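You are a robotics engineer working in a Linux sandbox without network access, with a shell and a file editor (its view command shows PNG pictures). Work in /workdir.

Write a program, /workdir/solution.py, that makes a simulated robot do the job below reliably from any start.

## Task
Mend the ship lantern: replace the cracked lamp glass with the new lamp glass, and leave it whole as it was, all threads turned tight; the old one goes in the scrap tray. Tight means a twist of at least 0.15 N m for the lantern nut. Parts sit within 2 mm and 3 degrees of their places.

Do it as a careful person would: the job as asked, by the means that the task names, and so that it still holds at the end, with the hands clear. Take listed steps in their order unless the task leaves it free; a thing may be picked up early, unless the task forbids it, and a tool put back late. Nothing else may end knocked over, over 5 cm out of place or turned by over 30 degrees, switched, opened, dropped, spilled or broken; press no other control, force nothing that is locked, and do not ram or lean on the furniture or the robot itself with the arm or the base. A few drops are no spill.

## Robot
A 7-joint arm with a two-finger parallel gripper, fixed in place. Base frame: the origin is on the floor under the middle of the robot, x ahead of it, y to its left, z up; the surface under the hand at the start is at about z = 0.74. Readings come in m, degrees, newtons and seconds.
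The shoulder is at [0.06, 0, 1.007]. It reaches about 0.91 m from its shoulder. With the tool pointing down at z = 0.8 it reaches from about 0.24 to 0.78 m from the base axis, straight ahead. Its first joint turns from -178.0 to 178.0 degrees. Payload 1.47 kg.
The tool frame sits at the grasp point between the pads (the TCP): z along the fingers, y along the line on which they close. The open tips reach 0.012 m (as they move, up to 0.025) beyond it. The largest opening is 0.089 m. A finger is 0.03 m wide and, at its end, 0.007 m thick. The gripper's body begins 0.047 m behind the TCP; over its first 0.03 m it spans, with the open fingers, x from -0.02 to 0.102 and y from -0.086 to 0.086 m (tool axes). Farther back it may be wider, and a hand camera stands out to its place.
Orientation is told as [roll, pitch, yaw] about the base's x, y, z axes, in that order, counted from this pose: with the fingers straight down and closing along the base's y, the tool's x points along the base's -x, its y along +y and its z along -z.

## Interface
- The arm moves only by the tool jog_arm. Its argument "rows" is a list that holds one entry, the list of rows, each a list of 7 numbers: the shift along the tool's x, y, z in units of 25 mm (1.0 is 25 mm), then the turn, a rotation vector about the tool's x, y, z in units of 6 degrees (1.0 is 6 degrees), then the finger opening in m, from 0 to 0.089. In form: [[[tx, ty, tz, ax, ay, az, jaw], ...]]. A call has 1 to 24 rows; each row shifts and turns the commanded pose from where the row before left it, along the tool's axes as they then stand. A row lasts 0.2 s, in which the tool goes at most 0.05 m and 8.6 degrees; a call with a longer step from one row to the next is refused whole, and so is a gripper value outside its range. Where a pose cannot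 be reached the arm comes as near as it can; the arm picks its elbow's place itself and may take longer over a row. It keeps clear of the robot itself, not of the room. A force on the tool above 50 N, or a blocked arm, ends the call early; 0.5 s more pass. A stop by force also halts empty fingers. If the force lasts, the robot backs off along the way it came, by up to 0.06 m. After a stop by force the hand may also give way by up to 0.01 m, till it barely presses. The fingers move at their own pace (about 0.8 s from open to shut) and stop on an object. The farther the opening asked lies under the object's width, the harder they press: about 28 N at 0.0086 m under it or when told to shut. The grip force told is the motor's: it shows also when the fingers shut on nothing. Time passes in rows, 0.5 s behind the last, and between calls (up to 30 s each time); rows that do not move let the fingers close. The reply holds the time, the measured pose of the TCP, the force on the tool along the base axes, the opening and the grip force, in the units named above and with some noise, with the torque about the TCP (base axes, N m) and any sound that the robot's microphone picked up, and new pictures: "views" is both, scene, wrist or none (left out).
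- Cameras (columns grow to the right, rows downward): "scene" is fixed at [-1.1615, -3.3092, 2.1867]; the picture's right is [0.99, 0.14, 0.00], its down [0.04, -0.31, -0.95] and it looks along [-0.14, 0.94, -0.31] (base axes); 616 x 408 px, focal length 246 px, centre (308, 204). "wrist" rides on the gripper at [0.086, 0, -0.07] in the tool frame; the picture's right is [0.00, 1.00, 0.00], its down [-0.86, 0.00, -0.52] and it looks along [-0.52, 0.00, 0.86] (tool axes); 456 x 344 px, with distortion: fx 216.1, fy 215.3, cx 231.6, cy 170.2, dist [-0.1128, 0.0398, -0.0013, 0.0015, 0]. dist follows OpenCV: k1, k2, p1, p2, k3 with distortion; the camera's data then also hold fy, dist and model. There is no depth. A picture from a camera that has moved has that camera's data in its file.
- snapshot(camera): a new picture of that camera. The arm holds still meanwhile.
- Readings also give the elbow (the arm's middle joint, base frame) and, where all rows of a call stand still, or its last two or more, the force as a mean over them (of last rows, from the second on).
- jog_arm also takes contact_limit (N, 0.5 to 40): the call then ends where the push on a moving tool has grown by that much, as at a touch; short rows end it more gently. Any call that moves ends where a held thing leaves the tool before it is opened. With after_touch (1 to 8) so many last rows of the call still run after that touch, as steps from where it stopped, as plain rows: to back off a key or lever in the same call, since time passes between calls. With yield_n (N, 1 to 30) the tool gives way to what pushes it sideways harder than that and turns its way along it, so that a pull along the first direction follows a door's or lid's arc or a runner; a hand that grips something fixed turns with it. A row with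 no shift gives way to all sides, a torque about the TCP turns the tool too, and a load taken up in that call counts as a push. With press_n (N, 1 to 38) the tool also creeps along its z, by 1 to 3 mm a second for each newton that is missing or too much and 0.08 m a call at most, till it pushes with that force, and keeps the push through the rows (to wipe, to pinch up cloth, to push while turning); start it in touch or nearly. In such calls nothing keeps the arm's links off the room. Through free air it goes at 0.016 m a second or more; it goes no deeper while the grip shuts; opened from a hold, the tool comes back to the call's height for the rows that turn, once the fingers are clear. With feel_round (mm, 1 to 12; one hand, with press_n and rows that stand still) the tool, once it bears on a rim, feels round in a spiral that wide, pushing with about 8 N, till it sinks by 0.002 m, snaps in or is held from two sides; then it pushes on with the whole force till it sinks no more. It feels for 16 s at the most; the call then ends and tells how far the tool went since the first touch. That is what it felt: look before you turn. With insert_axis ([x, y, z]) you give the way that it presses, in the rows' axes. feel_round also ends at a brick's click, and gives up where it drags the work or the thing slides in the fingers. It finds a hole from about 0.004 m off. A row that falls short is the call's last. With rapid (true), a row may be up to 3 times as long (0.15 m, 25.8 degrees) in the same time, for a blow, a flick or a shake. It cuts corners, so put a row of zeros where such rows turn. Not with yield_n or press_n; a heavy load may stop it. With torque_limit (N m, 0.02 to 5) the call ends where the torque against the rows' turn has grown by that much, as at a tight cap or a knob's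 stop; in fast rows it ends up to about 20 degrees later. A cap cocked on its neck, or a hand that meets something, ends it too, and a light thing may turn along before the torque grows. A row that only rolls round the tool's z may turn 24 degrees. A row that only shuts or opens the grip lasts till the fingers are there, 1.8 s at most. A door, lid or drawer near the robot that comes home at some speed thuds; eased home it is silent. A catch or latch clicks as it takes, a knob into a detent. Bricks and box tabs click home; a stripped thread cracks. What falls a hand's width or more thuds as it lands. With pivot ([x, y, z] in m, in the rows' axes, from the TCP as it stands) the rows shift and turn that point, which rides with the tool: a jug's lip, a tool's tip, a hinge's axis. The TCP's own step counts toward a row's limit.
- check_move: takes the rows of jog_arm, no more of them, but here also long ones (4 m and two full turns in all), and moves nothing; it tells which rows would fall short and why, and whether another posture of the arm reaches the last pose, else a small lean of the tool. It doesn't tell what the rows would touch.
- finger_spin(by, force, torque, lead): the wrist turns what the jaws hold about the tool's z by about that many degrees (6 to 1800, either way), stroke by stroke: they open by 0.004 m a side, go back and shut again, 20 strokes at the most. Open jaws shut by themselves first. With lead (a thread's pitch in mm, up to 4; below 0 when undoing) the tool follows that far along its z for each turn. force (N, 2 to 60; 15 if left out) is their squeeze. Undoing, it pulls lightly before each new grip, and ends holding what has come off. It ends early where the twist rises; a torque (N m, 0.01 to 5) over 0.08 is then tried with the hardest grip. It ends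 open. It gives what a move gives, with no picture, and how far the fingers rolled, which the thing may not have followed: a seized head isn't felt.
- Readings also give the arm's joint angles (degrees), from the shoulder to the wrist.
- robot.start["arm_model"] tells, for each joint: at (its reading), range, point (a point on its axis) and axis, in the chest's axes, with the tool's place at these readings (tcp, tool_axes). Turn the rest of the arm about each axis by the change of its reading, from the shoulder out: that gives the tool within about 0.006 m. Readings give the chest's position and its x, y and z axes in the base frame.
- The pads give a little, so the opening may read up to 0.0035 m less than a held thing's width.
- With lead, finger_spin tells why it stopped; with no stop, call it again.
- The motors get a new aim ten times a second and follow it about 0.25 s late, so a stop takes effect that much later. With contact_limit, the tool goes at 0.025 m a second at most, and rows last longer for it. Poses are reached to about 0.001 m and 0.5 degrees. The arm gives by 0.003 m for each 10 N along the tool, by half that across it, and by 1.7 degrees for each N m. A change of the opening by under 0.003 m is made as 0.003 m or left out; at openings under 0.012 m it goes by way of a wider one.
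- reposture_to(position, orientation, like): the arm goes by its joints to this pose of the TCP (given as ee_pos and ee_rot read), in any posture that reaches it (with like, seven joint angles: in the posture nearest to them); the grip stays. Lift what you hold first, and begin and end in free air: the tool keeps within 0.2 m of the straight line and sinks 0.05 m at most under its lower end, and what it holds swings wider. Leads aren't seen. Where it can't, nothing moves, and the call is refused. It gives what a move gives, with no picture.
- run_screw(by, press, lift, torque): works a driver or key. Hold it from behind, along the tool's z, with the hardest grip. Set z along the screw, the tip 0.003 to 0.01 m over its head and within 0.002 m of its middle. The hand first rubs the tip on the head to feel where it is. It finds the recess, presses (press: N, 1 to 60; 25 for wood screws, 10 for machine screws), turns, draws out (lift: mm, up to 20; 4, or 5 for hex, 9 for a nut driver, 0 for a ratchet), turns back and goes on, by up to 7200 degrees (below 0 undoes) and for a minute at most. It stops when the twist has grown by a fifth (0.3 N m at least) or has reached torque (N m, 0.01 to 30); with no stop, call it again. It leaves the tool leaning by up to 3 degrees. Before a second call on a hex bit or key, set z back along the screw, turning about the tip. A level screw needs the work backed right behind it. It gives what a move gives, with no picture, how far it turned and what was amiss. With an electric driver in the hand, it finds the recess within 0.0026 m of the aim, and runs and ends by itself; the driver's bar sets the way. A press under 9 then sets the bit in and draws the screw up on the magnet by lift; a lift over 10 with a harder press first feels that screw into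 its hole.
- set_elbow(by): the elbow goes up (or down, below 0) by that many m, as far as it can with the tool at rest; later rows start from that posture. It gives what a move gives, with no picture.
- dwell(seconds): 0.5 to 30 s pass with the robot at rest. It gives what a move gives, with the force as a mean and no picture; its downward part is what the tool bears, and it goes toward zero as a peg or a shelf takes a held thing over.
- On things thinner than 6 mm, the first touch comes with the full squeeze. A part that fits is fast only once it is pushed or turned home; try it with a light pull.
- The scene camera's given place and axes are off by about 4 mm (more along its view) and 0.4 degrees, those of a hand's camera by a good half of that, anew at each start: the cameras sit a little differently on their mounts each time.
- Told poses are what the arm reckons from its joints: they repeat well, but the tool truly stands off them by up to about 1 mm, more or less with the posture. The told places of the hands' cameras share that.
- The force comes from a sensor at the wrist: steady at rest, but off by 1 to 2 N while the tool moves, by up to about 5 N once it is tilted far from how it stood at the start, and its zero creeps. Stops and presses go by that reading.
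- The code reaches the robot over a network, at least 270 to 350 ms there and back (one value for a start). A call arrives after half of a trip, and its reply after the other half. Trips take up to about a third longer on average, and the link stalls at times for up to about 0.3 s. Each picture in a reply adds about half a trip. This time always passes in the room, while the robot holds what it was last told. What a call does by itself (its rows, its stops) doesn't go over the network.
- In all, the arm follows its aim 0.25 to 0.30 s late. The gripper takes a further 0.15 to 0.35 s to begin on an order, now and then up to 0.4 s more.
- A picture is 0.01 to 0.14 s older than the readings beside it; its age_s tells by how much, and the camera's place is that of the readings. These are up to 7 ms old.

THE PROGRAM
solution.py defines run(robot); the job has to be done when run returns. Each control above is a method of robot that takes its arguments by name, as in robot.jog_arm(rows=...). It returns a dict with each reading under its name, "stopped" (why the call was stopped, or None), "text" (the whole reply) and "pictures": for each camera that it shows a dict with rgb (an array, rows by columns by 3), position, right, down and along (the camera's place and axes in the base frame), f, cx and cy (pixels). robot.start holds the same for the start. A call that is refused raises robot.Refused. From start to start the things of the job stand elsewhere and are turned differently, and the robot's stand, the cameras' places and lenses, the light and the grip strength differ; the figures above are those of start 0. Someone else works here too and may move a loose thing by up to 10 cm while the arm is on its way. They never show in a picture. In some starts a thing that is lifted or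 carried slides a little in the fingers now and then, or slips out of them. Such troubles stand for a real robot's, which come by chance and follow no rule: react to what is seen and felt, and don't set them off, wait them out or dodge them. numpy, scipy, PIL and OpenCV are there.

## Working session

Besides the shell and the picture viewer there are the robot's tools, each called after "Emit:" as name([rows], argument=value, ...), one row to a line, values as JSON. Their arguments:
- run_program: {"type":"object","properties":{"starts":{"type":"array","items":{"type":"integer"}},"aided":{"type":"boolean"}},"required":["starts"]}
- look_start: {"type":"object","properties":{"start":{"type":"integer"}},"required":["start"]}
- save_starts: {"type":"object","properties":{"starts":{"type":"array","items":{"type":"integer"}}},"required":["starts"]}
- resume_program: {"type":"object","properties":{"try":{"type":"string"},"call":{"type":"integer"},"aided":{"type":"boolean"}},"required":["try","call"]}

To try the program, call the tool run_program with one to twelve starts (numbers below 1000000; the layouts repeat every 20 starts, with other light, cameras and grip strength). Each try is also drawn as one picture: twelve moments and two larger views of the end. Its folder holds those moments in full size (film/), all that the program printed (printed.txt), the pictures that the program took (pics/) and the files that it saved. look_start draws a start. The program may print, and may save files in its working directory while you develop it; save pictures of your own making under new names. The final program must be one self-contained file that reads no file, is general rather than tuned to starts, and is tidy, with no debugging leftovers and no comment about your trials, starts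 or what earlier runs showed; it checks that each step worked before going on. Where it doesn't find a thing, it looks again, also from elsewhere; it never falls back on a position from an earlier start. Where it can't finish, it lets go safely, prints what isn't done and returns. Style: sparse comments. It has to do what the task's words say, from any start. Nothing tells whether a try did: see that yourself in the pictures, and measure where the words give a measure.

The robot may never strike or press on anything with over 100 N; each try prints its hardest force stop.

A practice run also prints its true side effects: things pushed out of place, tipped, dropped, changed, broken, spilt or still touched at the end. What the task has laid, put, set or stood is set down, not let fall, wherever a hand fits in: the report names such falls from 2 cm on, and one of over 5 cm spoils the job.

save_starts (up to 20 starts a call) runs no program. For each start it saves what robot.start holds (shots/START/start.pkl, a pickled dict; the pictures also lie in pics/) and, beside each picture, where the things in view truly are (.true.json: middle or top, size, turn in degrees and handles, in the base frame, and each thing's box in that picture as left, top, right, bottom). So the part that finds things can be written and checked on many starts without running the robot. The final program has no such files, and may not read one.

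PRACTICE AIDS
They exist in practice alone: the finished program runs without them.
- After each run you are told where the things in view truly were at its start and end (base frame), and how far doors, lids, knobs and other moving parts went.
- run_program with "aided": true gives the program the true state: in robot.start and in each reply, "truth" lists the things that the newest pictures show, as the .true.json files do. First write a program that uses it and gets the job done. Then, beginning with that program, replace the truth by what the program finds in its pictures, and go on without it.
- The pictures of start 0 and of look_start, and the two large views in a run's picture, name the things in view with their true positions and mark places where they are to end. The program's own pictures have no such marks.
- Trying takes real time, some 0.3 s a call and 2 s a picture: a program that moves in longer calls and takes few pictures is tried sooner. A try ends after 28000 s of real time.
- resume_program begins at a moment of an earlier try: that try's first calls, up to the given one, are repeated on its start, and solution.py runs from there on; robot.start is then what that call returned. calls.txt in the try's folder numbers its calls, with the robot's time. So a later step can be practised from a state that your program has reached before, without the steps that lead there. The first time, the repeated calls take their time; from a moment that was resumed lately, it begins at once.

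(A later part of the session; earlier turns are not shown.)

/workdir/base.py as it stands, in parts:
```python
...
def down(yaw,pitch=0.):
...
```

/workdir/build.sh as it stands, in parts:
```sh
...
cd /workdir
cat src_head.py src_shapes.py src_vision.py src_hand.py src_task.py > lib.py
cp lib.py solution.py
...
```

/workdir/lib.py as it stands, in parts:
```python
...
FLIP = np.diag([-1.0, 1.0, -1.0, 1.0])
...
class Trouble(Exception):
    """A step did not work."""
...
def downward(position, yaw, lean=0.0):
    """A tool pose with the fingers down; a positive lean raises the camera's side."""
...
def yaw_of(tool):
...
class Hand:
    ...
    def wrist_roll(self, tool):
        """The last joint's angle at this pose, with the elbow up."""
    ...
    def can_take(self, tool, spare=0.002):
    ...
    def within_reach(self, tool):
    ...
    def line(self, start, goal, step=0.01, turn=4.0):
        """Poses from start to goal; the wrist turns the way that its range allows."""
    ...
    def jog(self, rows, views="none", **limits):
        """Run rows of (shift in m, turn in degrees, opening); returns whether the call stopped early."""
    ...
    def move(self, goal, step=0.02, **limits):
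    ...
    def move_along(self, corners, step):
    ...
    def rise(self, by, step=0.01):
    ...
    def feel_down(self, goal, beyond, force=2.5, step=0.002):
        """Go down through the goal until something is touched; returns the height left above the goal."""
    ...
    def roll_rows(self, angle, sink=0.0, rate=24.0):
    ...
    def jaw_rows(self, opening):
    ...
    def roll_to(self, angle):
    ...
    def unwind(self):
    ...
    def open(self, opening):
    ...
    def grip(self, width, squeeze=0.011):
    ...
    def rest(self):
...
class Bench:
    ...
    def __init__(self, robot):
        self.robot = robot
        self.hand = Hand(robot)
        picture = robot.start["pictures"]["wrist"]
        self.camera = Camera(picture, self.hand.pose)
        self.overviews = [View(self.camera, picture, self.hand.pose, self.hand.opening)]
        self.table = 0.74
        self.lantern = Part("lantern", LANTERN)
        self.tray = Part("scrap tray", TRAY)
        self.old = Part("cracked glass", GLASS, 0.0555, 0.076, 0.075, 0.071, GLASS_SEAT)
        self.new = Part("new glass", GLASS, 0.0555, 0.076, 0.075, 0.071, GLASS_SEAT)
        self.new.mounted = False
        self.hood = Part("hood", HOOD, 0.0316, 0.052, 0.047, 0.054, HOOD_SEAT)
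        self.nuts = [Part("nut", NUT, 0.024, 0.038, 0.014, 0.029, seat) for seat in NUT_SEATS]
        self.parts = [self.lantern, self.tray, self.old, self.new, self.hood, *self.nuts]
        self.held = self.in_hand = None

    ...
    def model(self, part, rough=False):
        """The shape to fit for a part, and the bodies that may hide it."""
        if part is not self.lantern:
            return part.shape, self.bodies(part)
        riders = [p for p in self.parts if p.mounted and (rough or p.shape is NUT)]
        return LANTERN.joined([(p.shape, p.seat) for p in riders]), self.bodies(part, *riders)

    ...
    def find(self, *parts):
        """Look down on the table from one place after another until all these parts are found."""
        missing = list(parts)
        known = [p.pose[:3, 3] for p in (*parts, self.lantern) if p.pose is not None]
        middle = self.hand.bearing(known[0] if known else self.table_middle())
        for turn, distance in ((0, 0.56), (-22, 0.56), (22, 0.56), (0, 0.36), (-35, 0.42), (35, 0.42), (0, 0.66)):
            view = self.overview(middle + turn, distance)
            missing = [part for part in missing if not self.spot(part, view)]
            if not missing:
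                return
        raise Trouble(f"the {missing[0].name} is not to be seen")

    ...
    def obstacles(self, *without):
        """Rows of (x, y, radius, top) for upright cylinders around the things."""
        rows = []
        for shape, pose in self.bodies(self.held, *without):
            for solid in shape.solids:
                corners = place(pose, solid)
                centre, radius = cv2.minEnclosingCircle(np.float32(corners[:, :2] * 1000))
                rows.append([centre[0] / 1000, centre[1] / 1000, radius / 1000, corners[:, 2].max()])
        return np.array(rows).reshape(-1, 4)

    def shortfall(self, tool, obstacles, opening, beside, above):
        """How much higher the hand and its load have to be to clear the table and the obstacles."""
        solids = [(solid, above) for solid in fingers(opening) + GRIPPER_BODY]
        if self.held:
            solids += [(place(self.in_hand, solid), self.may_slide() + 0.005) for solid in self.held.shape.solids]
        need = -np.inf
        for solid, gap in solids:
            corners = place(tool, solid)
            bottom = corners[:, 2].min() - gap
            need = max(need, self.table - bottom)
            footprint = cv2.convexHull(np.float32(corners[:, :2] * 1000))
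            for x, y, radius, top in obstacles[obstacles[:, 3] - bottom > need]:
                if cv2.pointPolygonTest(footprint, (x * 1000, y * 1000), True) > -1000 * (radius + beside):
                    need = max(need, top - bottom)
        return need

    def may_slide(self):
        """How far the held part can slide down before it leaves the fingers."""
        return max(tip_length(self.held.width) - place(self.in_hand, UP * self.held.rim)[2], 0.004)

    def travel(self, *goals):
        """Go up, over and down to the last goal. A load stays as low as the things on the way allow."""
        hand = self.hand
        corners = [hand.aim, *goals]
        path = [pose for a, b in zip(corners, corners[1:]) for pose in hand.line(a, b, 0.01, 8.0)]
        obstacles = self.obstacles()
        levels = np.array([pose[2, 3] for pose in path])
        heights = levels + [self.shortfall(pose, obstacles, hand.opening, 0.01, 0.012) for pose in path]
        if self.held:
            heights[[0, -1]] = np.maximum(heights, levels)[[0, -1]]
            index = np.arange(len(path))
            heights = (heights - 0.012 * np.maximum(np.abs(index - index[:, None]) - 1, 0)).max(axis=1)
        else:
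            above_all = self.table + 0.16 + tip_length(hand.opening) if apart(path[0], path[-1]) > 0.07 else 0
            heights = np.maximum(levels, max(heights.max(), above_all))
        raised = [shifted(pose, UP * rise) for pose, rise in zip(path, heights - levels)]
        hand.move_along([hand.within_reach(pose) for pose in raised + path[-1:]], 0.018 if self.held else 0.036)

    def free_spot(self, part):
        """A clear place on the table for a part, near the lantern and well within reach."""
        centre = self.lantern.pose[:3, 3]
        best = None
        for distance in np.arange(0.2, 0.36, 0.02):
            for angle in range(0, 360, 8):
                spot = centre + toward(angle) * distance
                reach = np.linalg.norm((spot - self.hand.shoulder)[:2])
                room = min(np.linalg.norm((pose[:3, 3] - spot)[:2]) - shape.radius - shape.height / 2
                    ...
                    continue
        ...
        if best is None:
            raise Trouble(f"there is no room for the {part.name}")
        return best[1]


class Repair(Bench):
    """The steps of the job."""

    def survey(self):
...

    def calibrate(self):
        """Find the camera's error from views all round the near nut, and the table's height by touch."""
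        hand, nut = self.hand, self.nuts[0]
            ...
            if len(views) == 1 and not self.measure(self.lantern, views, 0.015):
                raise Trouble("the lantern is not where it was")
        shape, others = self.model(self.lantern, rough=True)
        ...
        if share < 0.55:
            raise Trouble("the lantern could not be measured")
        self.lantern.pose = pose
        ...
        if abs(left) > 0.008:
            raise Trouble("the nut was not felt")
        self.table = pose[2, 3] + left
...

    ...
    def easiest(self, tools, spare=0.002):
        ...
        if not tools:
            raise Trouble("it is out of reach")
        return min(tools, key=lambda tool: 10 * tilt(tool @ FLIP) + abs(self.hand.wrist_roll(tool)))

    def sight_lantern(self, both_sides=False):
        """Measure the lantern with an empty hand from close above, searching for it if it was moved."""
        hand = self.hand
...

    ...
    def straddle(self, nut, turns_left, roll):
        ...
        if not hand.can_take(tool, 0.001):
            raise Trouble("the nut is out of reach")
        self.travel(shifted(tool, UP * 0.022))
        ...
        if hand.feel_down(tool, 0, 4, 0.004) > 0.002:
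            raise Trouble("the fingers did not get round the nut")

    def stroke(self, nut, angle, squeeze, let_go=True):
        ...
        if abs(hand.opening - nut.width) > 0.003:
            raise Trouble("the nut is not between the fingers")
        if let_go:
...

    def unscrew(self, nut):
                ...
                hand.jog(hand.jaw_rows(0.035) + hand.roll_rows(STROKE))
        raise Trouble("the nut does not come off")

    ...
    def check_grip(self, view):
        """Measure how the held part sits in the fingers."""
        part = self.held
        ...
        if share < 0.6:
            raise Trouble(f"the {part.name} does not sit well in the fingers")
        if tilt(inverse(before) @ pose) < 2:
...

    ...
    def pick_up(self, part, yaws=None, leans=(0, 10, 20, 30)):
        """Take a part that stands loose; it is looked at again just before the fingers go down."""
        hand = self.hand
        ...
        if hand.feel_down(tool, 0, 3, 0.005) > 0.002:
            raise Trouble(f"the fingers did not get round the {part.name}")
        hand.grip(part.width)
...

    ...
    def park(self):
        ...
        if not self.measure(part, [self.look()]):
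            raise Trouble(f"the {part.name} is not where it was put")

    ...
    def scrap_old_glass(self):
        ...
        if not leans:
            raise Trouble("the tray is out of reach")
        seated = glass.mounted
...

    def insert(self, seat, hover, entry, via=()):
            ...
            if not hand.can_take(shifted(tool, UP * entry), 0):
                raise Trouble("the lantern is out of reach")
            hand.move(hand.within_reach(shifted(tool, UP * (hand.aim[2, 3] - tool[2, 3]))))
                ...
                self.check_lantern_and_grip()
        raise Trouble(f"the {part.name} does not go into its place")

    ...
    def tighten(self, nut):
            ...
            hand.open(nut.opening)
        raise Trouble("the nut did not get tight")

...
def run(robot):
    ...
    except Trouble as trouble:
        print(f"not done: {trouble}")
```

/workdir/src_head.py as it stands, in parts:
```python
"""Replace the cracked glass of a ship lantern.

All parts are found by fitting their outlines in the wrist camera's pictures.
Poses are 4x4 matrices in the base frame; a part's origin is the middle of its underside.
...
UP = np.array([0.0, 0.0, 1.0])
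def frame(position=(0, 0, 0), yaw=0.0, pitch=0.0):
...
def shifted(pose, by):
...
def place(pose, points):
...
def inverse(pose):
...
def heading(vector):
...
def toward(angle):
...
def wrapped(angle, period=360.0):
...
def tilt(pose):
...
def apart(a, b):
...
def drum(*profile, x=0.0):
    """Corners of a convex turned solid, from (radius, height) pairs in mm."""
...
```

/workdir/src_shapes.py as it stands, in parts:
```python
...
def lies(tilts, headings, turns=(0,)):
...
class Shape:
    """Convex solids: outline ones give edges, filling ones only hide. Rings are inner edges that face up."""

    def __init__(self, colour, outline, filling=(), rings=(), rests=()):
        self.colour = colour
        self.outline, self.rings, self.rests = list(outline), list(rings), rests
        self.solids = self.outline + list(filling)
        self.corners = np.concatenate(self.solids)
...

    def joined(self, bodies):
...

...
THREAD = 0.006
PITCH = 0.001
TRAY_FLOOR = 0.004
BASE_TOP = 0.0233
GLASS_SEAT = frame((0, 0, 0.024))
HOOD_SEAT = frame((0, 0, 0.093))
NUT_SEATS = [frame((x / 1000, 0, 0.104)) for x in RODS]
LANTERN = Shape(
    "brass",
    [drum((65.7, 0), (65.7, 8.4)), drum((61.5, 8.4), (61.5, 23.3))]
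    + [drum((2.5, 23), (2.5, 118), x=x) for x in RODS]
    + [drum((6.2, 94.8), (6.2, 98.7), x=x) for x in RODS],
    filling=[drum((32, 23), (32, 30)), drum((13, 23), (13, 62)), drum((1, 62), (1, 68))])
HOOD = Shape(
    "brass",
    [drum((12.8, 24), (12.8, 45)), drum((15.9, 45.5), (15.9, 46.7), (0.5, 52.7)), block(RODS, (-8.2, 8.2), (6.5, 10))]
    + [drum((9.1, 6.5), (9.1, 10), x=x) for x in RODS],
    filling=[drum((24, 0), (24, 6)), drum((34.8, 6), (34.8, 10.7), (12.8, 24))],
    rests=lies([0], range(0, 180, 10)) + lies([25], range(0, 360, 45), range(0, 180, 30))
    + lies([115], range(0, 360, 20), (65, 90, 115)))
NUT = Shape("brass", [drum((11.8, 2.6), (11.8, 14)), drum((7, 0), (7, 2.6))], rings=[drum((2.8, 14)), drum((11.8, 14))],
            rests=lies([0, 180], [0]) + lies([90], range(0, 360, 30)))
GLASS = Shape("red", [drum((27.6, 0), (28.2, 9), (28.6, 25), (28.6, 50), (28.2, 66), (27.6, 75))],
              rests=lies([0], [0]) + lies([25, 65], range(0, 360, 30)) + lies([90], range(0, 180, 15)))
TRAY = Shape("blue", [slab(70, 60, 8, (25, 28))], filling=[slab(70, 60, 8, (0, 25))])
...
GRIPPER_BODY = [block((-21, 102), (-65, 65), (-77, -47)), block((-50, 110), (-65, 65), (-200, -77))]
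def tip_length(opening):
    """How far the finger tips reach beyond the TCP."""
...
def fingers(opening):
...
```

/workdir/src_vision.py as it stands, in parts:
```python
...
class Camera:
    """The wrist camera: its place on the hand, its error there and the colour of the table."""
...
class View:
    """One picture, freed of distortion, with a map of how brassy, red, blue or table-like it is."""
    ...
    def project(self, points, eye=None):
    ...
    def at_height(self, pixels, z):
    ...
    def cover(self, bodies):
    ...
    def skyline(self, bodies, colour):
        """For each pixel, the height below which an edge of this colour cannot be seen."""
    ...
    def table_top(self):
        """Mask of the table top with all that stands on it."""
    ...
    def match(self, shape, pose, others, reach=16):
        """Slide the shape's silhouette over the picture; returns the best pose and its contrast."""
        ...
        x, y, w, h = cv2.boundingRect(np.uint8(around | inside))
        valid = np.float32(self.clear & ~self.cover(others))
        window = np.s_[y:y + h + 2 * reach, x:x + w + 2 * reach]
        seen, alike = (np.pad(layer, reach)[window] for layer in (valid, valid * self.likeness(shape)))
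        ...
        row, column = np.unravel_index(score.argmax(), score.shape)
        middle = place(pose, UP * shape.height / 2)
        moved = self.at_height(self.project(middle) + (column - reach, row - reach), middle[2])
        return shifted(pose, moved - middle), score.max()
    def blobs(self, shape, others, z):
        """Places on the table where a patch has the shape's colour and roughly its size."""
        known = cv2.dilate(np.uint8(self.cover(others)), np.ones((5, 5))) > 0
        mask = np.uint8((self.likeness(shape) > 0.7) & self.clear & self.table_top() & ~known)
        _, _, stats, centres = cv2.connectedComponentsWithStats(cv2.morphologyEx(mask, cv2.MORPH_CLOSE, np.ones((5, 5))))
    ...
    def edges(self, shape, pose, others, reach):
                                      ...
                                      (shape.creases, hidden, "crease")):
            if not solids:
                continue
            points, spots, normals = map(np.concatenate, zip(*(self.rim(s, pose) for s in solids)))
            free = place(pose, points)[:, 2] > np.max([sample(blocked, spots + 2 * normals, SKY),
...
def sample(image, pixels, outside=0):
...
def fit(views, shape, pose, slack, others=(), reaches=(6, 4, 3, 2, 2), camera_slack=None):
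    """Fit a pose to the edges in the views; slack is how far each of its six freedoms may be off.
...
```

View /workdir/my/a.png

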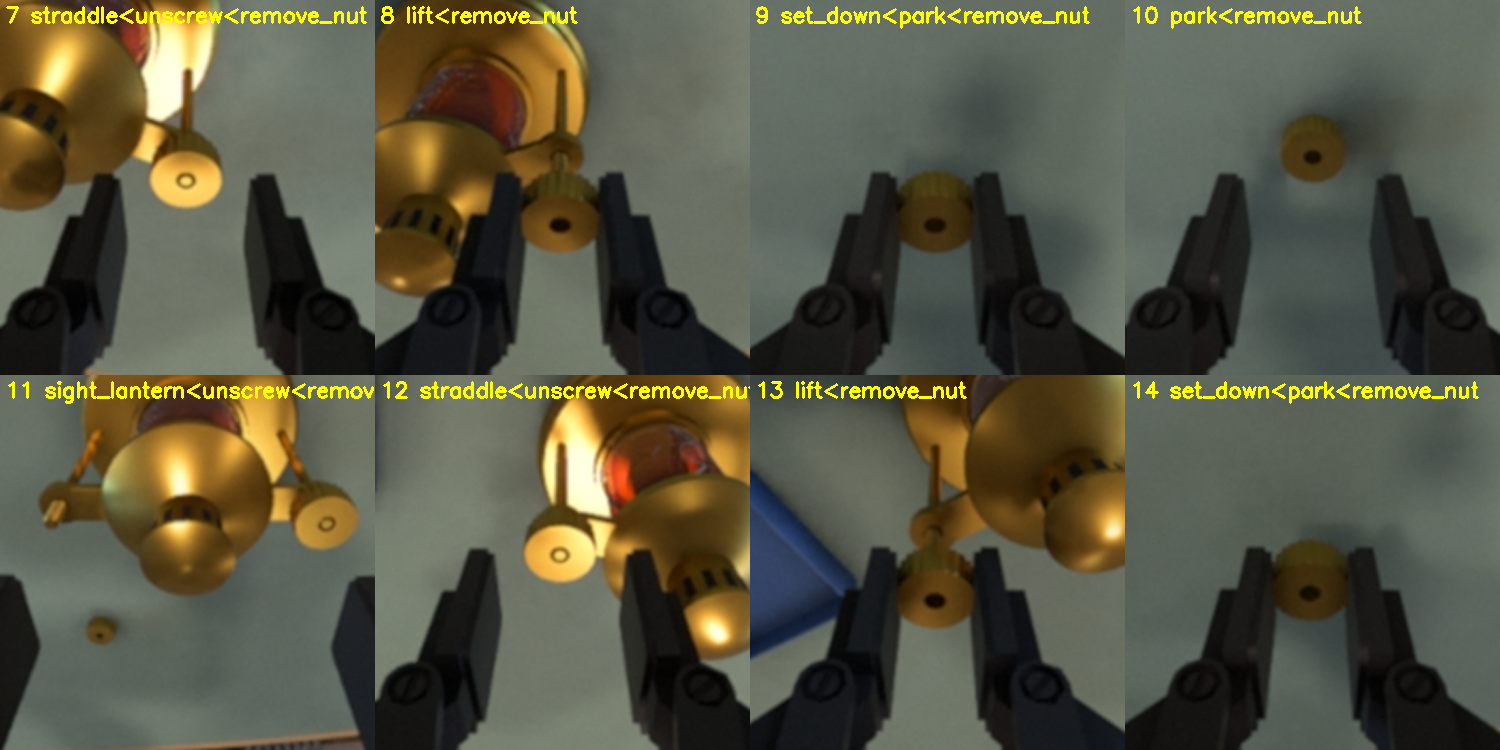

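```bash
cd /workdir && python3 - <<'E'
s=open('src_shapes.py').read()
s=s.replace('''    """Convex solids: outline ones give edges, filling ones only hide. Rings are inner edges that face up."""

    def __init__(self, colour, outline, filling=(), rings=(), rests=()):
        self.colour = colour
        self.outline, self.rings, self.rests = list(outline), list(rings), rests
''','''    """Convex solids: outline ones give edges, filling ones only hide. Holes and creases are edges on its top.

    rests are the ways in which it may come to lie.
    """

    def __init__(self, colour, outline, filling=(), holes=(), creases=(), rests=()):
        self.colour, self.rests = colour, rests
        self.outline, self.holes, self.creases = list(outline), list(holes), list(creases)
''')
s=s.replace('''NUT = Shape("brass", [drum((11.8, 2.6), (11.8, 14)), drum((7, 0), (7, 2.6))], rings=[drum((2.8, 14)), drum((11.8, 14))],
            rests=lies([0, 180], [0]) + lies([90], range(0, 360, 30)))''','''NUT = Shape("brass", [drum((11.8, 2.6), (11.8, 14)), drum((7, 0), (7, 2.6))], holes=[drum((2.8, 14))],
            creases=[drum((11.8, 14))], rests=lies([0, 180], [0]) + lies([90], range(0, 360, 30)))''')
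open('src_shapes.py','w').write(s)

s=open('src_vision.py').read()
s=s.replace('''        valid = np.float32(self.clear & ~self.cover(others))
''','''        middle = place(pose, shape.middle)
        valid = np.float32(self.skyline(others, shape.colour) < middle[2])
''').replace('''        middle = place(pose, UP * shape.height / 2)
        moved''','''        moved''')
s=s.replace('''        known = cv2.dilate(np.uint8(self.cover(others)), np.ones((5, 5))) > 0
''','''        alike = [body for body in others if body[0].colour == shape.colour]
        known = cv2.dilate(np.uint8(self.cover(alike)), np.ones((5, 5))) > 0
''')
s=s.replace('''            if not solids:
                continue
''','''            if not solids or (kind != "outline" and tilt(pose) > 45):
                continue
''')
s+='''

def crossing(views, points):
    """The place nearest to the lines of sight through these points."""
    eyes = [view.pose[:3, 3] for view in views]
    rays = [(point - eye) / np.linalg.norm(point - eye) for point, eye in zip(points, eyes)]
    across = [np.eye(3) - np.outer(ray, ray) for ray in rays]
    return np.linalg.solve(sum(across), sum(a @ eye for a, eye in zip(across, eyes)))


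def fit_any_way(views, shape, near, others):
    """Fit a shape that may lie in any way near a point; returns the likeliest poses with their merits."""
    guesses = []
    for pose in shape.rests:
        middle = near
        for reach in (40, 8):
            pose = shifted(pose, middle - place(pose, shape.middle))
            poses, contrasts = zip(*(view.match(shape, pose, others, reach) for view in views))
            middle = crossing(views, [place(p, shape.middle) for p in poses])
        guesses.append((np.mean(contrasts), shifted(pose, middle - place(pose, shape.middle))))
    slack = [0.005] * 3 + [0.2, 0.2, 0.2 if shape is HOOD else 0]
    fits = [fit(views, shape, pose, slack, others, (8, 6, 4, 3, 2, 2))
            for _, pose in sorted(guesses, key=lambda guess: -guess[0])[:14]]
    return [(pose, share * np.mean([view.match(shape, pose, others, 1)[1] for view in views])) for pose, share in fits]
'''
open('src_vision.py','w').write(s)
E
cat > src_task.py <<'E'

SLIDE = np.array([0.01, 0.01, 0, 0, 0, 0])
SLIDE_AND_TURN = np.array([0.01, 0.01, 0, 0, 0, 0.1])
LEAN_RANGE = (-40, 70)
STROKE = 315.0
TIGHT = 0.2


class Part:
    """A thing of the job. The fingers take it at the height grip, under its rim, with the TCP a little behind."""

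    def __init__(self, name, shape, seat=None, width=0.0, opening=0.0, rim=0.0, grip=0.0, behind=0.0):
        self.name, self.shape, self.seat = name, shape, seat
        self.width, self.opening, self.rim, self.grip, self.behind = width, opening, rim, grip, behind
        self.pose = None
        self.mounted = seat is not None
        self.above_seat = 0.0
        self.astray = self.done = False

    def seated(self):
        return shifted(self.seat, UP * self.above_seat)


class Bench:
    """Knows where things are and looks for them; moves the hand between them."""

    def __init__(self, robot):
        self.hand = Hand(robot)
        picture = robot.start["pictures"]["wrist"]
        self.camera = Camera(picture, self.hand.pose)
        self.overviews = [View(self.camera, picture, self.hand.pose, self.hand.opening)]
        self.table = 0.74
        self.lantern = Part("lantern", LANTERN)
        self.tray = Part("scrap tray", TRAY)
        self.old = Part("cracked glass", GLASS, GLASS_SEAT, 0.0555, 0.076, 0.075, 0.062, 0.009)
        self.new = Part("new glass", GLASS, GLASS_SEAT, 0.0555, 0.076, 0.075, 0.062, 0.009)
        self.new.mounted = False
        self.hood = Part("hood", HOOD, HOOD_SEAT, 0.0316, 0.052, 0.047, 0.046, 0.008)
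        self.nuts = [Part("nut", NUT, seat, 0.024, 0.038, 0.014, 0.0083, 0.0207) for seat in NUT_SEATS]
        self.parts = [self.lantern, self.tray, self.old, self.new, self.hood, *self.nuts]
        self.held = self.in_hand = None

    def where(self, part):
        if part is self.held:
            return self.hand.pose @ self.in_hand
        if part.mounted:
            return None if self.lantern.pose is None else self.lantern.pose @ part.seated()
        return part.pose

    def bodies(self, *without):
        return [(p.shape, self.where(p)) for p in self.parts if p not in without and self.where(p) is not None]

    def rod_line(self):
        return heading(self.lantern.pose[:3, 0])

    def in_tray(self, point):
        return np.all(np.abs(place(inverse(self.tray.pose), point)[:2]) < TRAY_INSIDE)

    def on_lantern(self, point):
        return np.linalg.norm((point - self.lantern.pose[:3, 3])[:2]) < LANTERN.radius

    def above_ground(self, shape, pose):
        """The gap under a body's lowest corner."""
        middle = place(pose, shape.middle)
        ground = TRAY_FLOOR if self.in_tray(middle) else BASE_TOP if self.on_lantern(middle) else 0.0
        return place(pose, shape.corners)[:, 2].min() - self.table - ground

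    def look(self):
        hand = self.hand
        hand.jog(hand.jaw_rows(hand.jaw), views="wrist")
        return View(self.camera, hand.reading["pictures"]["wrist"], hand.pose, hand.opening)

    def look_round(self, point, height):
        """Two views of a place, from either side."""
        hand = self.hand
        hand.open(0.089)
        above = point * (1, 1, 0) + UP * (self.table + height)
        self.travel(downward(above, hand.bearing(above) + 180 + 100))
        first = self.look()
        hand.roll_to(100)
        return [first, self.look()]

    def survey_views(self, point):
        """Views down on the table from one place after another, starting over a point."""
        hand = self.hand
        for turn, distance in ((0, 0.56), (-22, 0.56), (22, 0.56), (0, 0.36), (-35, 0.42), (35, 0.42), (0, 0.66)):
            bearing = hand.bearing(point) + turn
            position = hand.shoulder * (1, 1, 0) + toward(bearing) * distance + UP * (self.table + 0.33)
            hand.open(0.089)
            self.travel(downward(position, bearing + 180, 27))
            self.overviews.append(self.look())
            yield self.overviews[-1]

    def model(self, part, whole=False):
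        """The shape to fit for a part, and the bodies that may hide it."""
        if part is not self.lantern:
            return part.shape, self.bodies(part)
        riders = [p for p in self.parts if p.mounted and (whole or p.shape is NUT)]
        return LANTERN.joined([(p.shape, p.seated()) for p in riders]), self.bodies(part, *riders)

    def measure(self, part, views):
        """Refine the pose of a standing part that should be where it was; returns whether it is."""
        shape, others = self.model(part)
        before = self.where(part)
        pose, share = fit(views, shape, before, SLIDE if shape in (NUT, GLASS) else SLIDE_AND_TURN, others)
        if share < 0.55 or apart(pose, before) > 0.012:
            return False
        part.pose = pose
        return True

    def on_seat(self, part, views):
        seat = self.lantern.pose @ part.seated()
        slack = [0.003] * 3 + ([0.03] * 3 if part.shape is HOOD else [0.03, 0.03, 0] if part.shape is GLASS else [0] * 3)
        pose, share = fit(views, part.shape, seat, slack, self.bodies(part))
        return share > 0.55 and np.linalg.norm(pose[:3, 3] - seat[:3, 3]) < 0.003 and tilt(pose) < 3

    def spot(self, part, view):
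        """Search one picture for a standing part; returns whether it was found."""
        shape, others = self.model(part, whole=True)
        last_yaw = 0.0 if part.pose is None else heading(part.pose[:3, 0])
        yaws = [last_yaw] if shape in (NUT, GLASS) else last_yaw + np.arange(-90, 90, 10)
        found = []
        for spot in view.blobs(shape, others, self.table):
            spot = view.match(shape, frame(spot, last_yaw), others, 30)[0][:3, 3]
            pose, score = max((view.match(shape, frame(spot, yaw), others) for yaw in yaws), key=lambda m: m[1])
            if score > 0.4:
                pose, share = fit([view], shape, pose, SLIDE if len(yaws) == 1 else SLIDE_AND_TURN, others)
                if share > 0.55:
                    found.append((score + share - (0 if part.pose is None else 3 * apart(pose, part.pose)), pose))
        if found:
            part.pose = max(found, key=lambda item: item[0])[1]
        return bool(found)

    def find(self, *parts):
        missing = list(parts)
        for view in self.survey_views(self.first_guess() if parts[0].pose is None else parts[0].pose[:3, 3]):
            missing = [part for part in missing if not self.spot(part, view)]
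            if not missing:
                return
        raise Trouble(f"the {missing[0].name} is not to be seen")

    def first_guess(self):
        view = self.overviews[0]
        spots = view.blobs(self.model(self.lantern, whole=True)[0], [], self.table)
        return spots[0] if spots else view.at_height(np.argwhere(view.table_top())[:, ::-1].mean(axis=0), self.table)

    def examine(self, part, views, near):
        """Find out how a part lies near a point; returns whether it is there."""
        shape = part.shape
        fits = [(merit - min(60 * abs(self.above_ground(shape, pose)), 0.15), pose)
                for pose, merit in fit_any_way(views, shape, near, self.bodies(part))]
        merit, pose = max(fits, key=lambda found: found[0])
        if merit < 0.25:
            return False
        if shape is GLASS and tilt(pose) > 90:
            pose = pose @ END_OVER_END
        part.pose = pose
        return True

    def search(self, part):
        """Find a part that has gone astray: on its seat, on the lantern or anywhere on the table."""
        last, centre = self.where(part)[:3, 3], self.lantern.pose[:3, 3]
        part.mounted = False
        if np.linalg.norm((last - centre)[:2]) < 0.09:
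            views = self.look_round(centre, 0.175)
            part.mounted = self.on_seat(part, views)
            if part.mounted or self.examine(part, views, place(self.lantern.pose @ part.seated(), part.shape.middle)):
                return
        tried = []
        for view in self.survey_views(last):
            for spot in sorted(view.blobs(part.shape, self.bodies(part), self.table), key=lambda s: np.linalg.norm(s - last)):
                if all(np.linalg.norm(spot - other) > 0.03 for other in tried):
                    tried.append(spot)
                    height = 0.175 if np.linalg.norm(spot - centre) < 0.2 else 0.095 + part.shape.height
                    if self.examine(part, self.look_round(spot, height), spot + part.shape.middle):
                        return
        raise Trouble(f"the {part.name} is not to be seen")

    def obstacles(self, *without):
        """Rows of (x, y, radius, top) for upright cylinders around the things."""
        rows = []
        for shape, pose in self.bodies(self.held, *without):
            for solid in shape.solids:
                corners = place(pose, solid)
                centre, radius = cv2.minEnclosingCircle(np.float32(corners[:, :2] * 1000))
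                rows.append([centre[0] / 1000, centre[1] / 1000, radius / 1000, corners[:, 2].max()])
        return np.array(rows).reshape(-1, 4)

    def shortfall(self, tool, obstacles, opening, beside, above):
        """How much higher the hand and its load have to be to clear the table and the obstacles."""
        solids = [(solid, above) for solid in fingers(opening) + GRIPPER_BODY]
        if self.held:
            solids += [(place(self.in_hand, solid), self.may_slide() + 0.005) for solid in self.held.shape.solids]
        need = -np.inf
        for solid, gap in solids:
            corners = place(tool, solid)
            bottom = corners[:, 2].min() - gap
            need = max(need, self.table - bottom)
            footprint = cv2.convexHull(np.float32(corners[:, :2] * 1000))
            for x, y, radius, top in obstacles[obstacles[:, 3] - bottom > need]:
                if cv2.pointPolygonTest(footprint, (x * 1000, y * 1000), True) > -1000 * (radius + beside):
                    need = max(need, top - bottom)
        return need

    def may_slide(self):
        """How far the held part can slide down before it leaves the fingers."""
        return max(tip_length(self.held.width) - place(self.in_hand, UP * self.held.rim)[2], 0.004)

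    def travel(self, *goals):
        """Go up, over and down to the last goal. A load stays as low as the things on the way allow."""
        hand = self.hand
        corners = [hand.aim, *goals]
        path = [pose for a, b in zip(corners, corners[1:]) for pose in hand.line(a, b, 0.01, 8.0)]
        obstacles = self.obstacles()
        levels = np.array([pose[2, 3] for pose in path])
        heights = levels + [self.shortfall(pose, obstacles, hand.opening, 0.01, 0.012) for pose in path]
        if self.held:
            heights[[0, -1]] = np.maximum(heights, levels)[[0, -1]]
            index = np.arange(len(path))
            heights = (heights - 0.012 * np.maximum(np.abs(index - index[:, None]) - 1, 0)).max(axis=1)
        else:
            above_all = self.table + 0.16 + tip_length(hand.opening) if apart(path[0], path[-1]) > 0.07 else 0
            heights = np.maximum(levels, max(heights.max(), above_all))
        raised = [shifted(pose, UP * rise) for pose, rise in zip(path, heights - levels)]
        hand.move_along([hand.within_reach(pose) for pose in raised + path[-1:]], 0.018 if self.held else 0.036)


class Handling(Bench):
    """Picks parts up and puts them down."""

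    def __init__(self, robot):
        super().__init__(robot)
        self.missed = []

    def tried_in_vain(self, tool):
        return any(apart(tool, other) < 0.02 and np.trace(tool[:3, :3].T @ other[:3, :3]) > 2.8 for other in self.missed)

    def effort(self, tool):
        """What a pose asks of the wrist."""
        return 10 * tilt(tool @ FLIP) + abs(self.hand.wrist_roll(tool))

    def easiest(self, tools, spare=0.002):
        tools = [tool for tool in tools if self.hand.can_take(tool, spare)]
        if not tools:
            raise Trouble("it is out of reach")
        return min(tools, key=self.effort)

    def grasp(self, part, poses, turns, leans):
        """The best free tool pose that takes the part at one of these turns about its axis and leans to it."""
        hand = self.hand
        options = []
        for lean in leans:
            askew = abs(lean - np.clip(lean, *LEAN_RANGE))
            for turn in turns:
                relative = downward(UP * part.grip, turn, lean) @ frame(-UP * part.behind)
                for tool in (pose @ relative for pose in poses):
                    if tilt(tool @ FLIP) < 42 and hand.can_take(shifted(tool, UP * 0.02)):
                        slope = abs(np.degrees(np.arcsin(tool[2, 1])))
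                        cost = self.effort(tool) + 30 * askew + 20 * slope + 12 * abs(lean)
                        options.append((cost + 1000 * self.tried_in_vain(tool), tool))
        obstacles = self.obstacles(part)
        for _, tool in sorted(options, key=lambda option: option[0]):
            if part.mounted:
                return tool
            need = max(self.shortfall(tool, obstacles, opening, 0.004, 0.001) for opening in (part.opening, part.width))
            if need < 0.005:
                return shifted(tool, UP * max(need, 0))
        raise Trouble(f"the fingers cannot get at the {part.name}")

    def take(self, part, tool, hover):
        """Go down round a part, grip it and lift it a little."""
        hand = self.hand
        hand.move(hand.within_reach(shifted(tool, UP * hover)))
        self.missed.append(tool)
        if hand.feel_down(tool, 0, 3, 0.005) > 0.002:
            raise Trouble(f"the fingers did not get round the {part.name}")
        hand.grip(part.width)
        self.missed.pop()
        self.now_held(part, self.where(part))
        hand.rise(0.022 if part.shape is HOOD else 0.016, 0.004)

    def now_held(self, part, pose):
        tool = self.hand.pose
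        if part.shape is not HOOD:
            pose = pose @ frame(yaw=yaw_of(inverse(pose) @ tool))
        self.held, self.in_hand = part, inverse(tool) @ pose
        part.mounted = False

    def let_go(self):
        part = self.held
        part.pose = self.where(part)
        self.held = None
        self.hand.open(part.opening)

    def pick_up(self, part, leans=(0, 10, 20, 30)):
        """Take a part that stands loose; it is looked at again just before the fingers go down."""
        hand = self.hand
        hand.open(part.opening)
        hover = 0.03 if part.shape is NUT else 0.04
        turns = (90, -90) if part.shape is HOOD else (0, 180) if part.mounted else range(0, 360, 15)
        for _ in range(4):
            pose = self.where(part)
            tool = self.grasp(part, [pose], turns, leans)
            self.travel(shifted(tool, UP * hover))
            view = self.look()
            if self.measure(self.lantern if part.mounted else part, [view]):
                self.take(part, shifted(tool, self.where(part)[:3, 3] - pose[:3, 3]), hover - 0.008)
                self.check_grip(self.look())
                return
            if part.mounted or not self.spot(part, view):
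                break
        raise Trouble(f"the {part.name} is not where it was")

    def check_grip(self, view):
        """Measure how the held part sits in the fingers."""
        part = self.held
        if part.shape is HOOD:
            slide, swing = np.array([0.001, 0.005, 0.005, 0, 0, 0.05]), np.array([0.003, 0, 0, 0.1, 0.05, 0])
        else:
            slide, swing = np.array([0.005, 0.001, 0.005, 0, 0, 0]), np.array([0, 0, 0, 0, 0.1, 0])
        before, others = view.tool @ self.in_hand, self.bodies(part)
        pose, share = fit([view], part.shape, before, slide + swing, others)
        if share < 0.85:
            swings = [view.tool @ frame(pitch=angle) @ inverse(view.tool) for angle in (0, -4, 4, -9, 9)]
            fits = [fit([view], part.shape, swung @ shifted(before, -UP * drop), slide + swing, others, (8, 5, 3, 2, 2))
                    for drop in np.arange(-0.005, self.may_slide(), 0.005) for swung in swings]
            pose, share = max(fits + [(pose, share + 0.05)], key=lambda found: found[1])
        if share < 0.6:
            raise Trouble(f"the {part.name} does not sit well in the fingers")
        if tilt(inverse(before) @ pose) < (1.5 if part.shape is HOOD else 2):
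            pose[:3, :3] = before[:3, :3]
            pose, _ = fit([view], part.shape, pose, slide, others, (3, 2, 2))
        self.in_hand = inverse(view.tool) @ pose

    def tool_for(self, pose):
        return pose @ inverse(self.in_hand)

    def resting_tool(self, spot):
        """The tool's pose when the held part rests on a spot, as upright as the hand can bring it."""
        shape, up = self.held.shape, self.in_hand[:3, 2]
        lean = np.degrees(np.arctan2(up[0], -up[2]))
        tool = downward((0, 0, 0), self.hand.bearing(spot) + 180, np.clip(lean, *LEAN_RANGE))
        corners = np.concatenate([place(self.in_hand, shape.corners), *fingers(self.held.width), *GRIPPER_BODY])
        middle = place(tool @ self.in_hand, shape.middle)
        return shifted(tool, spot - (middle[0], middle[1], place(tool, corners)[:, 2].min()))

    def doorway(self, part):
        """A point beside the lantern by which a part comes and goes; the glass passes between the rods."""
        lantern = self.lantern.pose
        if part.shape is NUT:
            return place(lantern, part.seat[:3, 3] * (1.7, 0, 0))
        return lantern[:3, 3] + lantern[:3, 1] * 0.125 * np.sign(lantern[:3, 1] @ (self.hand.shoulder - lantern[:3, 3]))

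    def by_doorway(self, tool):
        """The waypoint for a tool pose whose load is over the lantern."""
        middle = place(tool @ self.in_hand, self.held.shape.middle)
        if self.held.shape is HOOD or not self.on_lantern(middle):
            return []
        return [self.hand.within_reach(shifted(tool, (self.doorway(self.held) - middle) * (1, 1, 0)))]

    def free_spot(self):
        """A clear place on the table for the held part, off the ways along which others will be carried."""
        hand, part = self.hand, self.held
        others = [p for p in self.parts[1:] if p is not part and not p.mounted]
        ways = [(self.doorway(self.old), p.pose[:3, 3], GLASS.radius) if p is self.tray
                else (self.doorway(p), p.pose[:3, 3], p.shape.radius) for p in others]
        options = []
        for distance in np.arange(0.18, 0.38, 0.02):
            for angle in range(0, 360, 6):
                spot = self.lantern.pose[:3, 3] + toward(angle) * distance
                reach = np.linalg.norm((spot - hand.shoulder)[:2])
                room = min(np.linalg.norm((pose[:3, 3] - spot)[:2]) - shape.radius - shape.height / 2
                           for shape, pose in self.bodies(part))
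                if 0.38 < reach < 0.66 and room > part.shape.radius + 0.04:
                    gaps = [off_line(spot, a, b) - radius - part.shape.radius for a, b, radius in ways]
                    gaps += [off_line(p.pose[:3, 3], self.doorway(part), spot) - p.shape.radius - part.shape.radius
                             for p in others]
                    crowding = np.maximum(0.05 - np.array(gaps), 0).sum()
                    options.append((np.linalg.norm((spot - self.doorway(part))[:2]) + 0.3 * reach + 4 * crowding, spot))
        obstacles = self.obstacles()
        for _, spot in sorted(options, key=lambda option: option[0]):
            tool = self.resting_tool(spot)
            ring = spot + np.array([toward(a) * r for a in range(0, 360, 30) for r in (0.02, 0.08)])
            on_table = np.max([sample(v.maps["table"] * v.clear, v.project(ring)) for v in self.overviews], axis=0)
            if (on_table.min() > 0.5 and hand.can_take(shifted(tool, UP * 0.05), 0.02) and not self.tried_in_vain(tool)
                    and self.shortfall(tool, obstacles, part.opening, 0.015, 0) < self.may_slide() + 0.025):
                return spot
        raise Trouble(f"there is no room for the {part.name}")

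    def carry_over(self, spot):
        self.travel(*self.by_doorway(self.hand.aim), shifted(self.resting_tool(spot), UP * (self.may_slide() + 0.006)))

    def set_down(self, spot):
        """Lower the held part by feel onto a spot below it and let it go."""
        hand, part = self.hand, self.held
        tool = self.resting_tool(spot)
        self.missed.append(tool)
        left = hand.feel_down(tool, 0.008)
        if not -0.007 < left < self.may_slide() + 0.003:
            raise Trouble(f"the {part.name} did not come to rest")
        self.missed.pop()
        self.let_go()
        part.pose = frame(part.pose[:3, 3] * (1, 1, 0) + UP * spot[2], heading(part.pose[:3, 0]))
        hand.rise(0.035)

    def park(self):
        spot = self.free_spot()
        self.carry_over(spot)
        self.set_down(spot)

    def retrieve(self, part):
        """Find a part that has gone astray and, unless it stands well, stand it up on a free spot."""
        self.search(part)
        pose = self.where(part)
        if part.mounted:
            part.astray = False
            return
        if tilt(pose) < 8 and abs(self.above_ground(part.shape, pose)) < 0.002 and not self.on_lantern(pose[:3, 3]):
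            part.pose = frame(pose[:3, 3] - UP * self.above_ground(part.shape, pose), heading(pose[:3, 0]))
            part.astray = False
            return
        poses = [pose, pose @ END_OVER_END] if part.shape is GLASS else [pose]
        poses = [p @ frame(yaw=heading(p[2, :3])) for p in poses]
        tool = self.grasp(part, poses, range(0, 360, 15), range(-100, 181, 10))
        part.pose = min(poses, key=lambda p: apart(p @ frame(UP * part.grip), tool @ frame(UP * part.behind)))
        self.hand.open(part.opening)
        hover = place(pose, part.shape.corners)[:, 2].max() + 0.04 - tool[2, 3]
        self.travel(shifted(tool, UP * hover))
        self.take(part, tool, hover)
        self.park()


class Repair(Handling):
    """The steps of the job."""

    def survey(self):
        self.hand.unwind()
        self.find(self.lantern, self.tray, self.new)
        self.nuts.sort(key=lambda nut: np.linalg.norm(self.where(nut)[:3, 3] - self.hand.shoulder))
        self.calibrate()
        self.lantern.done = True

    def calibrate(self):
        """Find the camera's error from views all round the near nut, and the table's height by touch."""
        hand, nut = self.hand, self.nuts[0]
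        above = self.where(nut)[:3, 3] + UP * 0.075
        self.travel(downward(above, hand.bearing(above) + 180 + 135))
        views = []
        for roll in (-135, -45, 45, 135):
            hand.roll_to(roll)
            views.append(self.look())
        shape, others = self.model(self.lantern, whole=True)
        camera_slack = [0.003, 0.003, 0.005] + [0.005] * 3
        fits = []
        for error in (0, -0.006, 0.006):
            self.camera.error = np.array([0, 0, error, 0, 0, 0])
            fits.append((*fit(views, shape, self.lantern.pose, SLIDE_AND_TURN + (0, 0, 0.002, 0, 0, 0), others,
                              (10, 6, 4, 3, 2, 2), camera_slack), self.camera.error))
        pose, share, self.camera.error = max(fits, key=lambda found: found[1])
        if share < 0.55:
            raise Trouble("the lantern could not be measured")
        self.lantern.pose = pose
        left = self.touch(self.where(nut)[:3, 3] + UP * NUT.height)
        if abs(left) > 0.008:
            raise Trouble("the nut was not felt")
        self.table = pose[2, 3] + left
        self.lantern.pose, _ = fit(views, shape, shifted(pose, UP * left), SLIDE_AND_TURN, others,
                                   camera_slack=camera_slack)
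        for part in (self.tray, self.new):
            part.pose[2, 3] = self.table
            self.spot(part, self.overviews[-1])

    def touch(self, point):
        """Feel for a point from above with shut fingers; returns how much higher it is than thought."""
        hand = self.hand
        hand.open(0.0)
        tool = downward(point + UP * tip_length(0.0), yaw_of(hand.aim))
        hand.move(hand.within_reach(shifted(tool, UP * 0.011)))
        left = hand.feel_down(tool, 0.009)
        hand.rise(0.03)
        return left

    def sight_lantern(self, both_sides=False):
        """Measure the lantern with an empty hand from close above, searching for it if it was moved."""
        hand = self.hand
        for _ in range(3):
            above = self.lantern.pose[:3, 3] + UP * 0.175
            hand.open(0.089)
            self.travel(self.easiest([hand.within_reach(downward(above, self.rod_line() + turn)) for turn in (90, -90)], 0))
            views = [self.look()]
            if self.measure(self.lantern, views):
                if both_sides:
                    hand.roll_to(np.clip(wrapped(hand.wrist_roll(hand.aim) + 180), -150, 150))
                    views.append(self.look())
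                    self.measure(self.lantern, views)
                return views
            self.find(self.lantern)
        raise Trouble("the lantern could not be measured")

    def on_nut(self, nut, yaw):
        return downward(self.where(nut)[:3, 3] + UP * 0.0305, yaw)

    def straddle(self, nut, roll):
        hand = self.hand
        self.sight_lantern()
        hand.open(nut.opening)
        tool = self.on_nut(nut, hand.bearing(self.where(nut)[:3, 3]) + 180 - roll)
        if not hand.can_take(tool, 0.001):
            raise Trouble("the nut is out of reach")
        self.travel(shifted(tool, UP * 0.022))
        if not self.measure(self.lantern, [self.look()]):
            raise Trouble("the lantern is not where it was")
        tool = self.on_nut(nut, yaw_of(tool))
        hand.move(hand.within_reach(shifted(tool, UP * 0.016)))
        if hand.feel_down(tool, 0, 4, 0.004) > 0.002:
            raise Trouble("the fingers did not get round the nut")

    def stroke(self, nut, angle, squeeze):
        """Grip the nut and turn it, clockwise from above for a positive angle."""
        hand = self.hand
        hand.jog(hand.jaw_rows(nut.width - squeeze) + hand.roll_rows(angle, PITCH * angle / 360))
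        if abs(hand.opening - nut.width) > 0.003:
            raise Trouble("the nut is not between the fingers")
        nut.above_seat = np.clip(nut.above_seat - PITCH * angle / 360, 0, THREAD)

    def swing_back(self, angle):
        self.hand.jog(self.hand.jaw_rows(0.035) + self.hand.roll_rows(angle))

    def unscrew(self, nut):
        hand = self.hand
        self.straddle(nut, STROKE / 2)
        empty = hand.rest()
        for count in range(14):
            nearly_off = nut.above_seat + PITCH * STROKE / 360 >= THREAD
            self.stroke(nut, -STROKE, 0.011 if count == 0 or nearly_off else 0.006)
            if nearly_off:
                hand.rise(0.003, 0.0015)
                if (empty - hand.rest())[2] < 2.0:
                    hand.holds = nut.width
                    self.now_held(nut, shifted(self.where(nut), UP * 0.003))
                    return
                hand.rise(-0.003 - PITCH * STROKE / 360)
            self.swing_back(STROKE)
        raise Trouble("the nut does not come off")

    def put_aside(self):
        part = self.held
        self.park()
        if not self.measure(part, [self.look()]):
            raise Trouble(f"the {part.name} is not where it was put")

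    def remove_nut(self, nut):
        self.unscrew(nut)
        self.hand.rise(0.013, 0.004)
        self.check_grip(self.look())
        self.put_aside()

    def remove_hood(self, hood):
        self.sight_lantern(both_sides=True)
        self.pick_up(hood, leans=(0,))
        self.put_aside()

    def tray_spot(self):
        centre = self.tray.pose[:3, 3]
        return centre - toward(self.hand.bearing(centre)) * 0.01 + UP * TRAY_FLOOR

    def scrap(self, glass):
        hand = self.hand
        self.find(self.tray)
        above = self.tray_spot() + UP * (glass.grip + 0.04)
        leans = [lean for lean in range(0, 41, 5)
                 if hand.can_take(downward(above, hand.bearing(above) + 180, lean) @ frame(-UP * glass.behind), 0.01)]
        if not leans:
            raise Trouble("the tray is out of reach")
        if glass.mounted:
            self.sight_lantern()
        self.pick_up(glass, leans[:1])
        self.carry_over(self.tray_spot())
        if not self.measure(self.tray, [self.look()]):
            raise Trouble("the tray is not where it was")
        self.set_down(self.tray_spot())
        if not (self.measure(glass, [self.look()]) and self.in_tray(glass.pose[:3, 3])):
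            raise Trouble("the cracked glass is not in the tray")
        glass.done = True

    def insert(self, hover, entry):
        """Carry the held part to the lantern and lower it onto its seat, which it enters at a height of entry."""
        hand, part = self.hand, self.held
        turns = np.array([-60, 60]) + (0 if part.seat[0, 3] > 0 else 180) if part.shape is NUT else (0, 180)
        seat = inverse(self.lantern.pose) @ self.easiest(
            [self.tool_for(self.lantern.pose @ part.seated() @ frame(yaw=turn)) for turn in turns]) @ self.in_hand
        above = shifted(self.tool_for(self.lantern.pose @ seat), UP * hover)
        self.travel(*self.by_doorway(above), above)
        self.check_lantern_and_grip()
        grid = np.array([(x, y, 0) for x in range(-10, 11) for y in range(-10, 11)]) * 0.0003
        near = np.exp(-0.5 * (np.linalg.norm(grid - grid[:, None], axis=2) / 0.0007) ** 2)
        chance = np.exp(-0.5 * (np.linalg.norm(grid, axis=1) / 0.0009) ** 2)
        for count in range(1, 7 if part.shape is HOOD else 13):
            nominal = self.tool_for(self.lantern.pose @ seat)
            tool = shifted(nominal, grid[np.argmax(near @ chance)])
            if not hand.can_take(shifted(tool, UP * entry), 0):
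                raise Trouble("the lantern is out of reach")
            hand.move(hand.within_reach(shifted(tool, UP * (hand.aim[2, 3] - tool[2, 3]))))
            hand.move(shifted(tool, UP * (entry + 0.003)), 0.008)
            left = hand.feel_down(tool, 0.002, 3.0)
            if 0.002 < left < entry:
                left = hand.feel_down(tool, 0.001, 8.0)
            if left < 0.4 * entry:
                self.let_go()
                part.mounted = True
                return
            missed = (hand.pose[:3, 3] - nominal[:3, 3]) * (1, 1, 0)
            chance *= 1 - 0.9 * near[np.linalg.norm(grid - missed, axis=1).argmin()]
            hand.rise(entry + 0.005 - min(left, entry), 0.004)
            if count % (2 if part.shape is HOOD else 3) == 0:
                hand.move(hand.within_reach(shifted(tool, UP * hover)), 0.008)
                self.check_lantern_and_grip()
        raise Trouble(f"the {part.name} does not go into its place")

    def check_lantern_and_grip(self):
        view = self.look()
        self.check_grip(view)
        if not self.measure(self.lantern, [view]):
            raise Trouble("the lantern is not where it was")

    def fit_glass(self, glass):
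        if not glass.mounted:
            self.sight_lantern(both_sides=True)
            self.pick_up(glass)
            self.insert(0.036, 0.006)
            self.hand.rise(0.05)
        if not self.on_seat(glass, self.sight_lantern(both_sides=True)):
            raise Trouble("the new glass is not on its seat")
        glass.done = True

    def fit_hood(self, hood):
        if not hood.mounted:
            self.pick_up(hood)
            self.insert(0.039, 0.019)
            self.hand.rise(0.035)
        if abs(self.touch(self.where(hood)[:3, 3] + UP * HOOD.height)) > 0.002:
            self.new.done = False
            self.pick_up(hood, leans=(0,))
            raise Trouble("the hood is not down on its seat")
        hood.done = True

    def fit_nut(self, nut):
        hand = self.hand
        if nut.mounted:
            self.straddle(nut, -STROKE / 2)
        else:
            self.sight_lantern(both_sides=True)
            self.pick_up(nut)
            self.insert(0.028, 0.008)
            hand.move(self.on_nut(nut, yaw_of(hand.aim)), 0.004)
            hand.roll_to(-STROKE / 2)
        while nut.above_seat > PITCH:
            self.stroke(nut, STROKE, 0.006)
            self.swing_back(-STROKE)
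        nut.above_seat = 0.0
        self.tighten(nut)
        hand.rise(0.03)
        nut.done = True

    def tighten(self, nut):
        hand = self.hand
        for _ in range(8):
            hand.move(self.on_nut(nut, yaw_of(hand.aim)))
            hand.roll_to(-STROKE / 2)
            zero = hand.twist
            hand.jog(hand.jaw_rows(0.0))
            while hand.wrist_roll(hand.aim) < STROKE / 2 - 50:
                angle = min(200, STROKE / 2 - 40 - hand.wrist_roll(hand.aim))
                if not hand.jog(hand.roll_rows(angle, 0, 9), torque_limit=0.1):
                    continue
                hand.aim = hand.pose
                twists = []
                for count in range(10):
                    hand.jog(hand.roll_rows(3, 0, 1.5))
                    twists.append(hand.twist - zero)
                    if twists[-1] > 0.27 or (count >= 3 and max(twists) < 0.07):
                        break
                if max(twists) > TIGHT:
                    hand.open(nut.opening)
                    return
            hand.open(nut.opening)
        raise Trouble("the nut did not get tight")

    def inspect(self):
        views = self.sight_lantern(both_sides=True)
        for part in (self.hood, *self.nuts):
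            if not self.on_seat(part, views):
                print(f"not confirmed: that the {part.name} sits in its place")
        next(self.survey_views(self.lantern.pose[:3, 3]))

    def next_step(self):
        """The step that is due, with the part that it is about."""
        if self.held:
            return lambda _: self.park(), self.held
        if not self.lantern.done:
            return lambda _: self.survey(), self.lantern
        steps = [(self.retrieve, part) for part in self.parts if part.astray]
        if not self.old.done:
            steps += [(self.remove_nut, nut) for nut in self.nuts if nut.mounted]
            steps += [(self.remove_hood, self.hood)] * self.hood.mounted + [(self.scrap, self.old)]
        fittings = [(self.fit_glass, self.new), (self.fit_hood, self.hood)] + [(self.fit_nut, nut) for nut in self.nuts]
        steps += [(step, part) for step, part in fittings if not part.done]
        return steps[0] if steps else None

    def recover(self, part, trouble):
        """Get clear, and have the part looked for before the job goes on."""
        hand = self.hand
        part.astray = part is not self.lantern and not (part.shape is NUT and part.mounted)
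        if self.held and isinstance(trouble, Slipped):
            part.pose, self.held = self.where(part), None
        if not self.held:
            hand.open(min(max(hand.opening + 0.014, part.opening), 0.089))
        hand.rise(0.02 if self.held else 0.04)

    def run(self):
        troubles = []
        for _ in range(40):
            due = self.next_step()
            if not due:
                return self.inspect()
            step, part = due
            try:
                step(part)
            except Trouble as trouble:
                troubles.append(str(trouble))
                if troubles.count(str(trouble)) > (6 if isinstance(trouble, Slipped) else 3):
                    raise
                print(f"{trouble}; trying again")
                self.recover(part, trouble)
        raise Trouble("too much went wrong")


def run(robot):
    try:
        Repair(robot).run()
    except Trouble as trouble:
        print(f"not done: {trouble}")
E
python3 - <<'E'
s=open('/workdir/src_shapes.py').read()
s=s.replace("BASE_TOP = 0.0233\n","TRAY_INSIDE = (0.066, 0.056)\nBASE_TOP = 0.0233\nEND_OVER_END = frame((0, 0, 0.075), pitch=180)\n")
open('/workdir/src_shapes.py','w').write(s)
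s=open('/workdir/src_head.py').read()
s+='''

def off_line(point, a, b):
    """The distance on the table from a point to the stretch from a to b."""
    along, off = (b - a)[:2], (point - a)[:2]
    return np.linalg.norm(off - along * np.clip(off @ along / (along @ along + 1e-12), 0, 1))
'''
open('/workdir/src_head.py','w').write(s)
E
```

```text
(no output)
```

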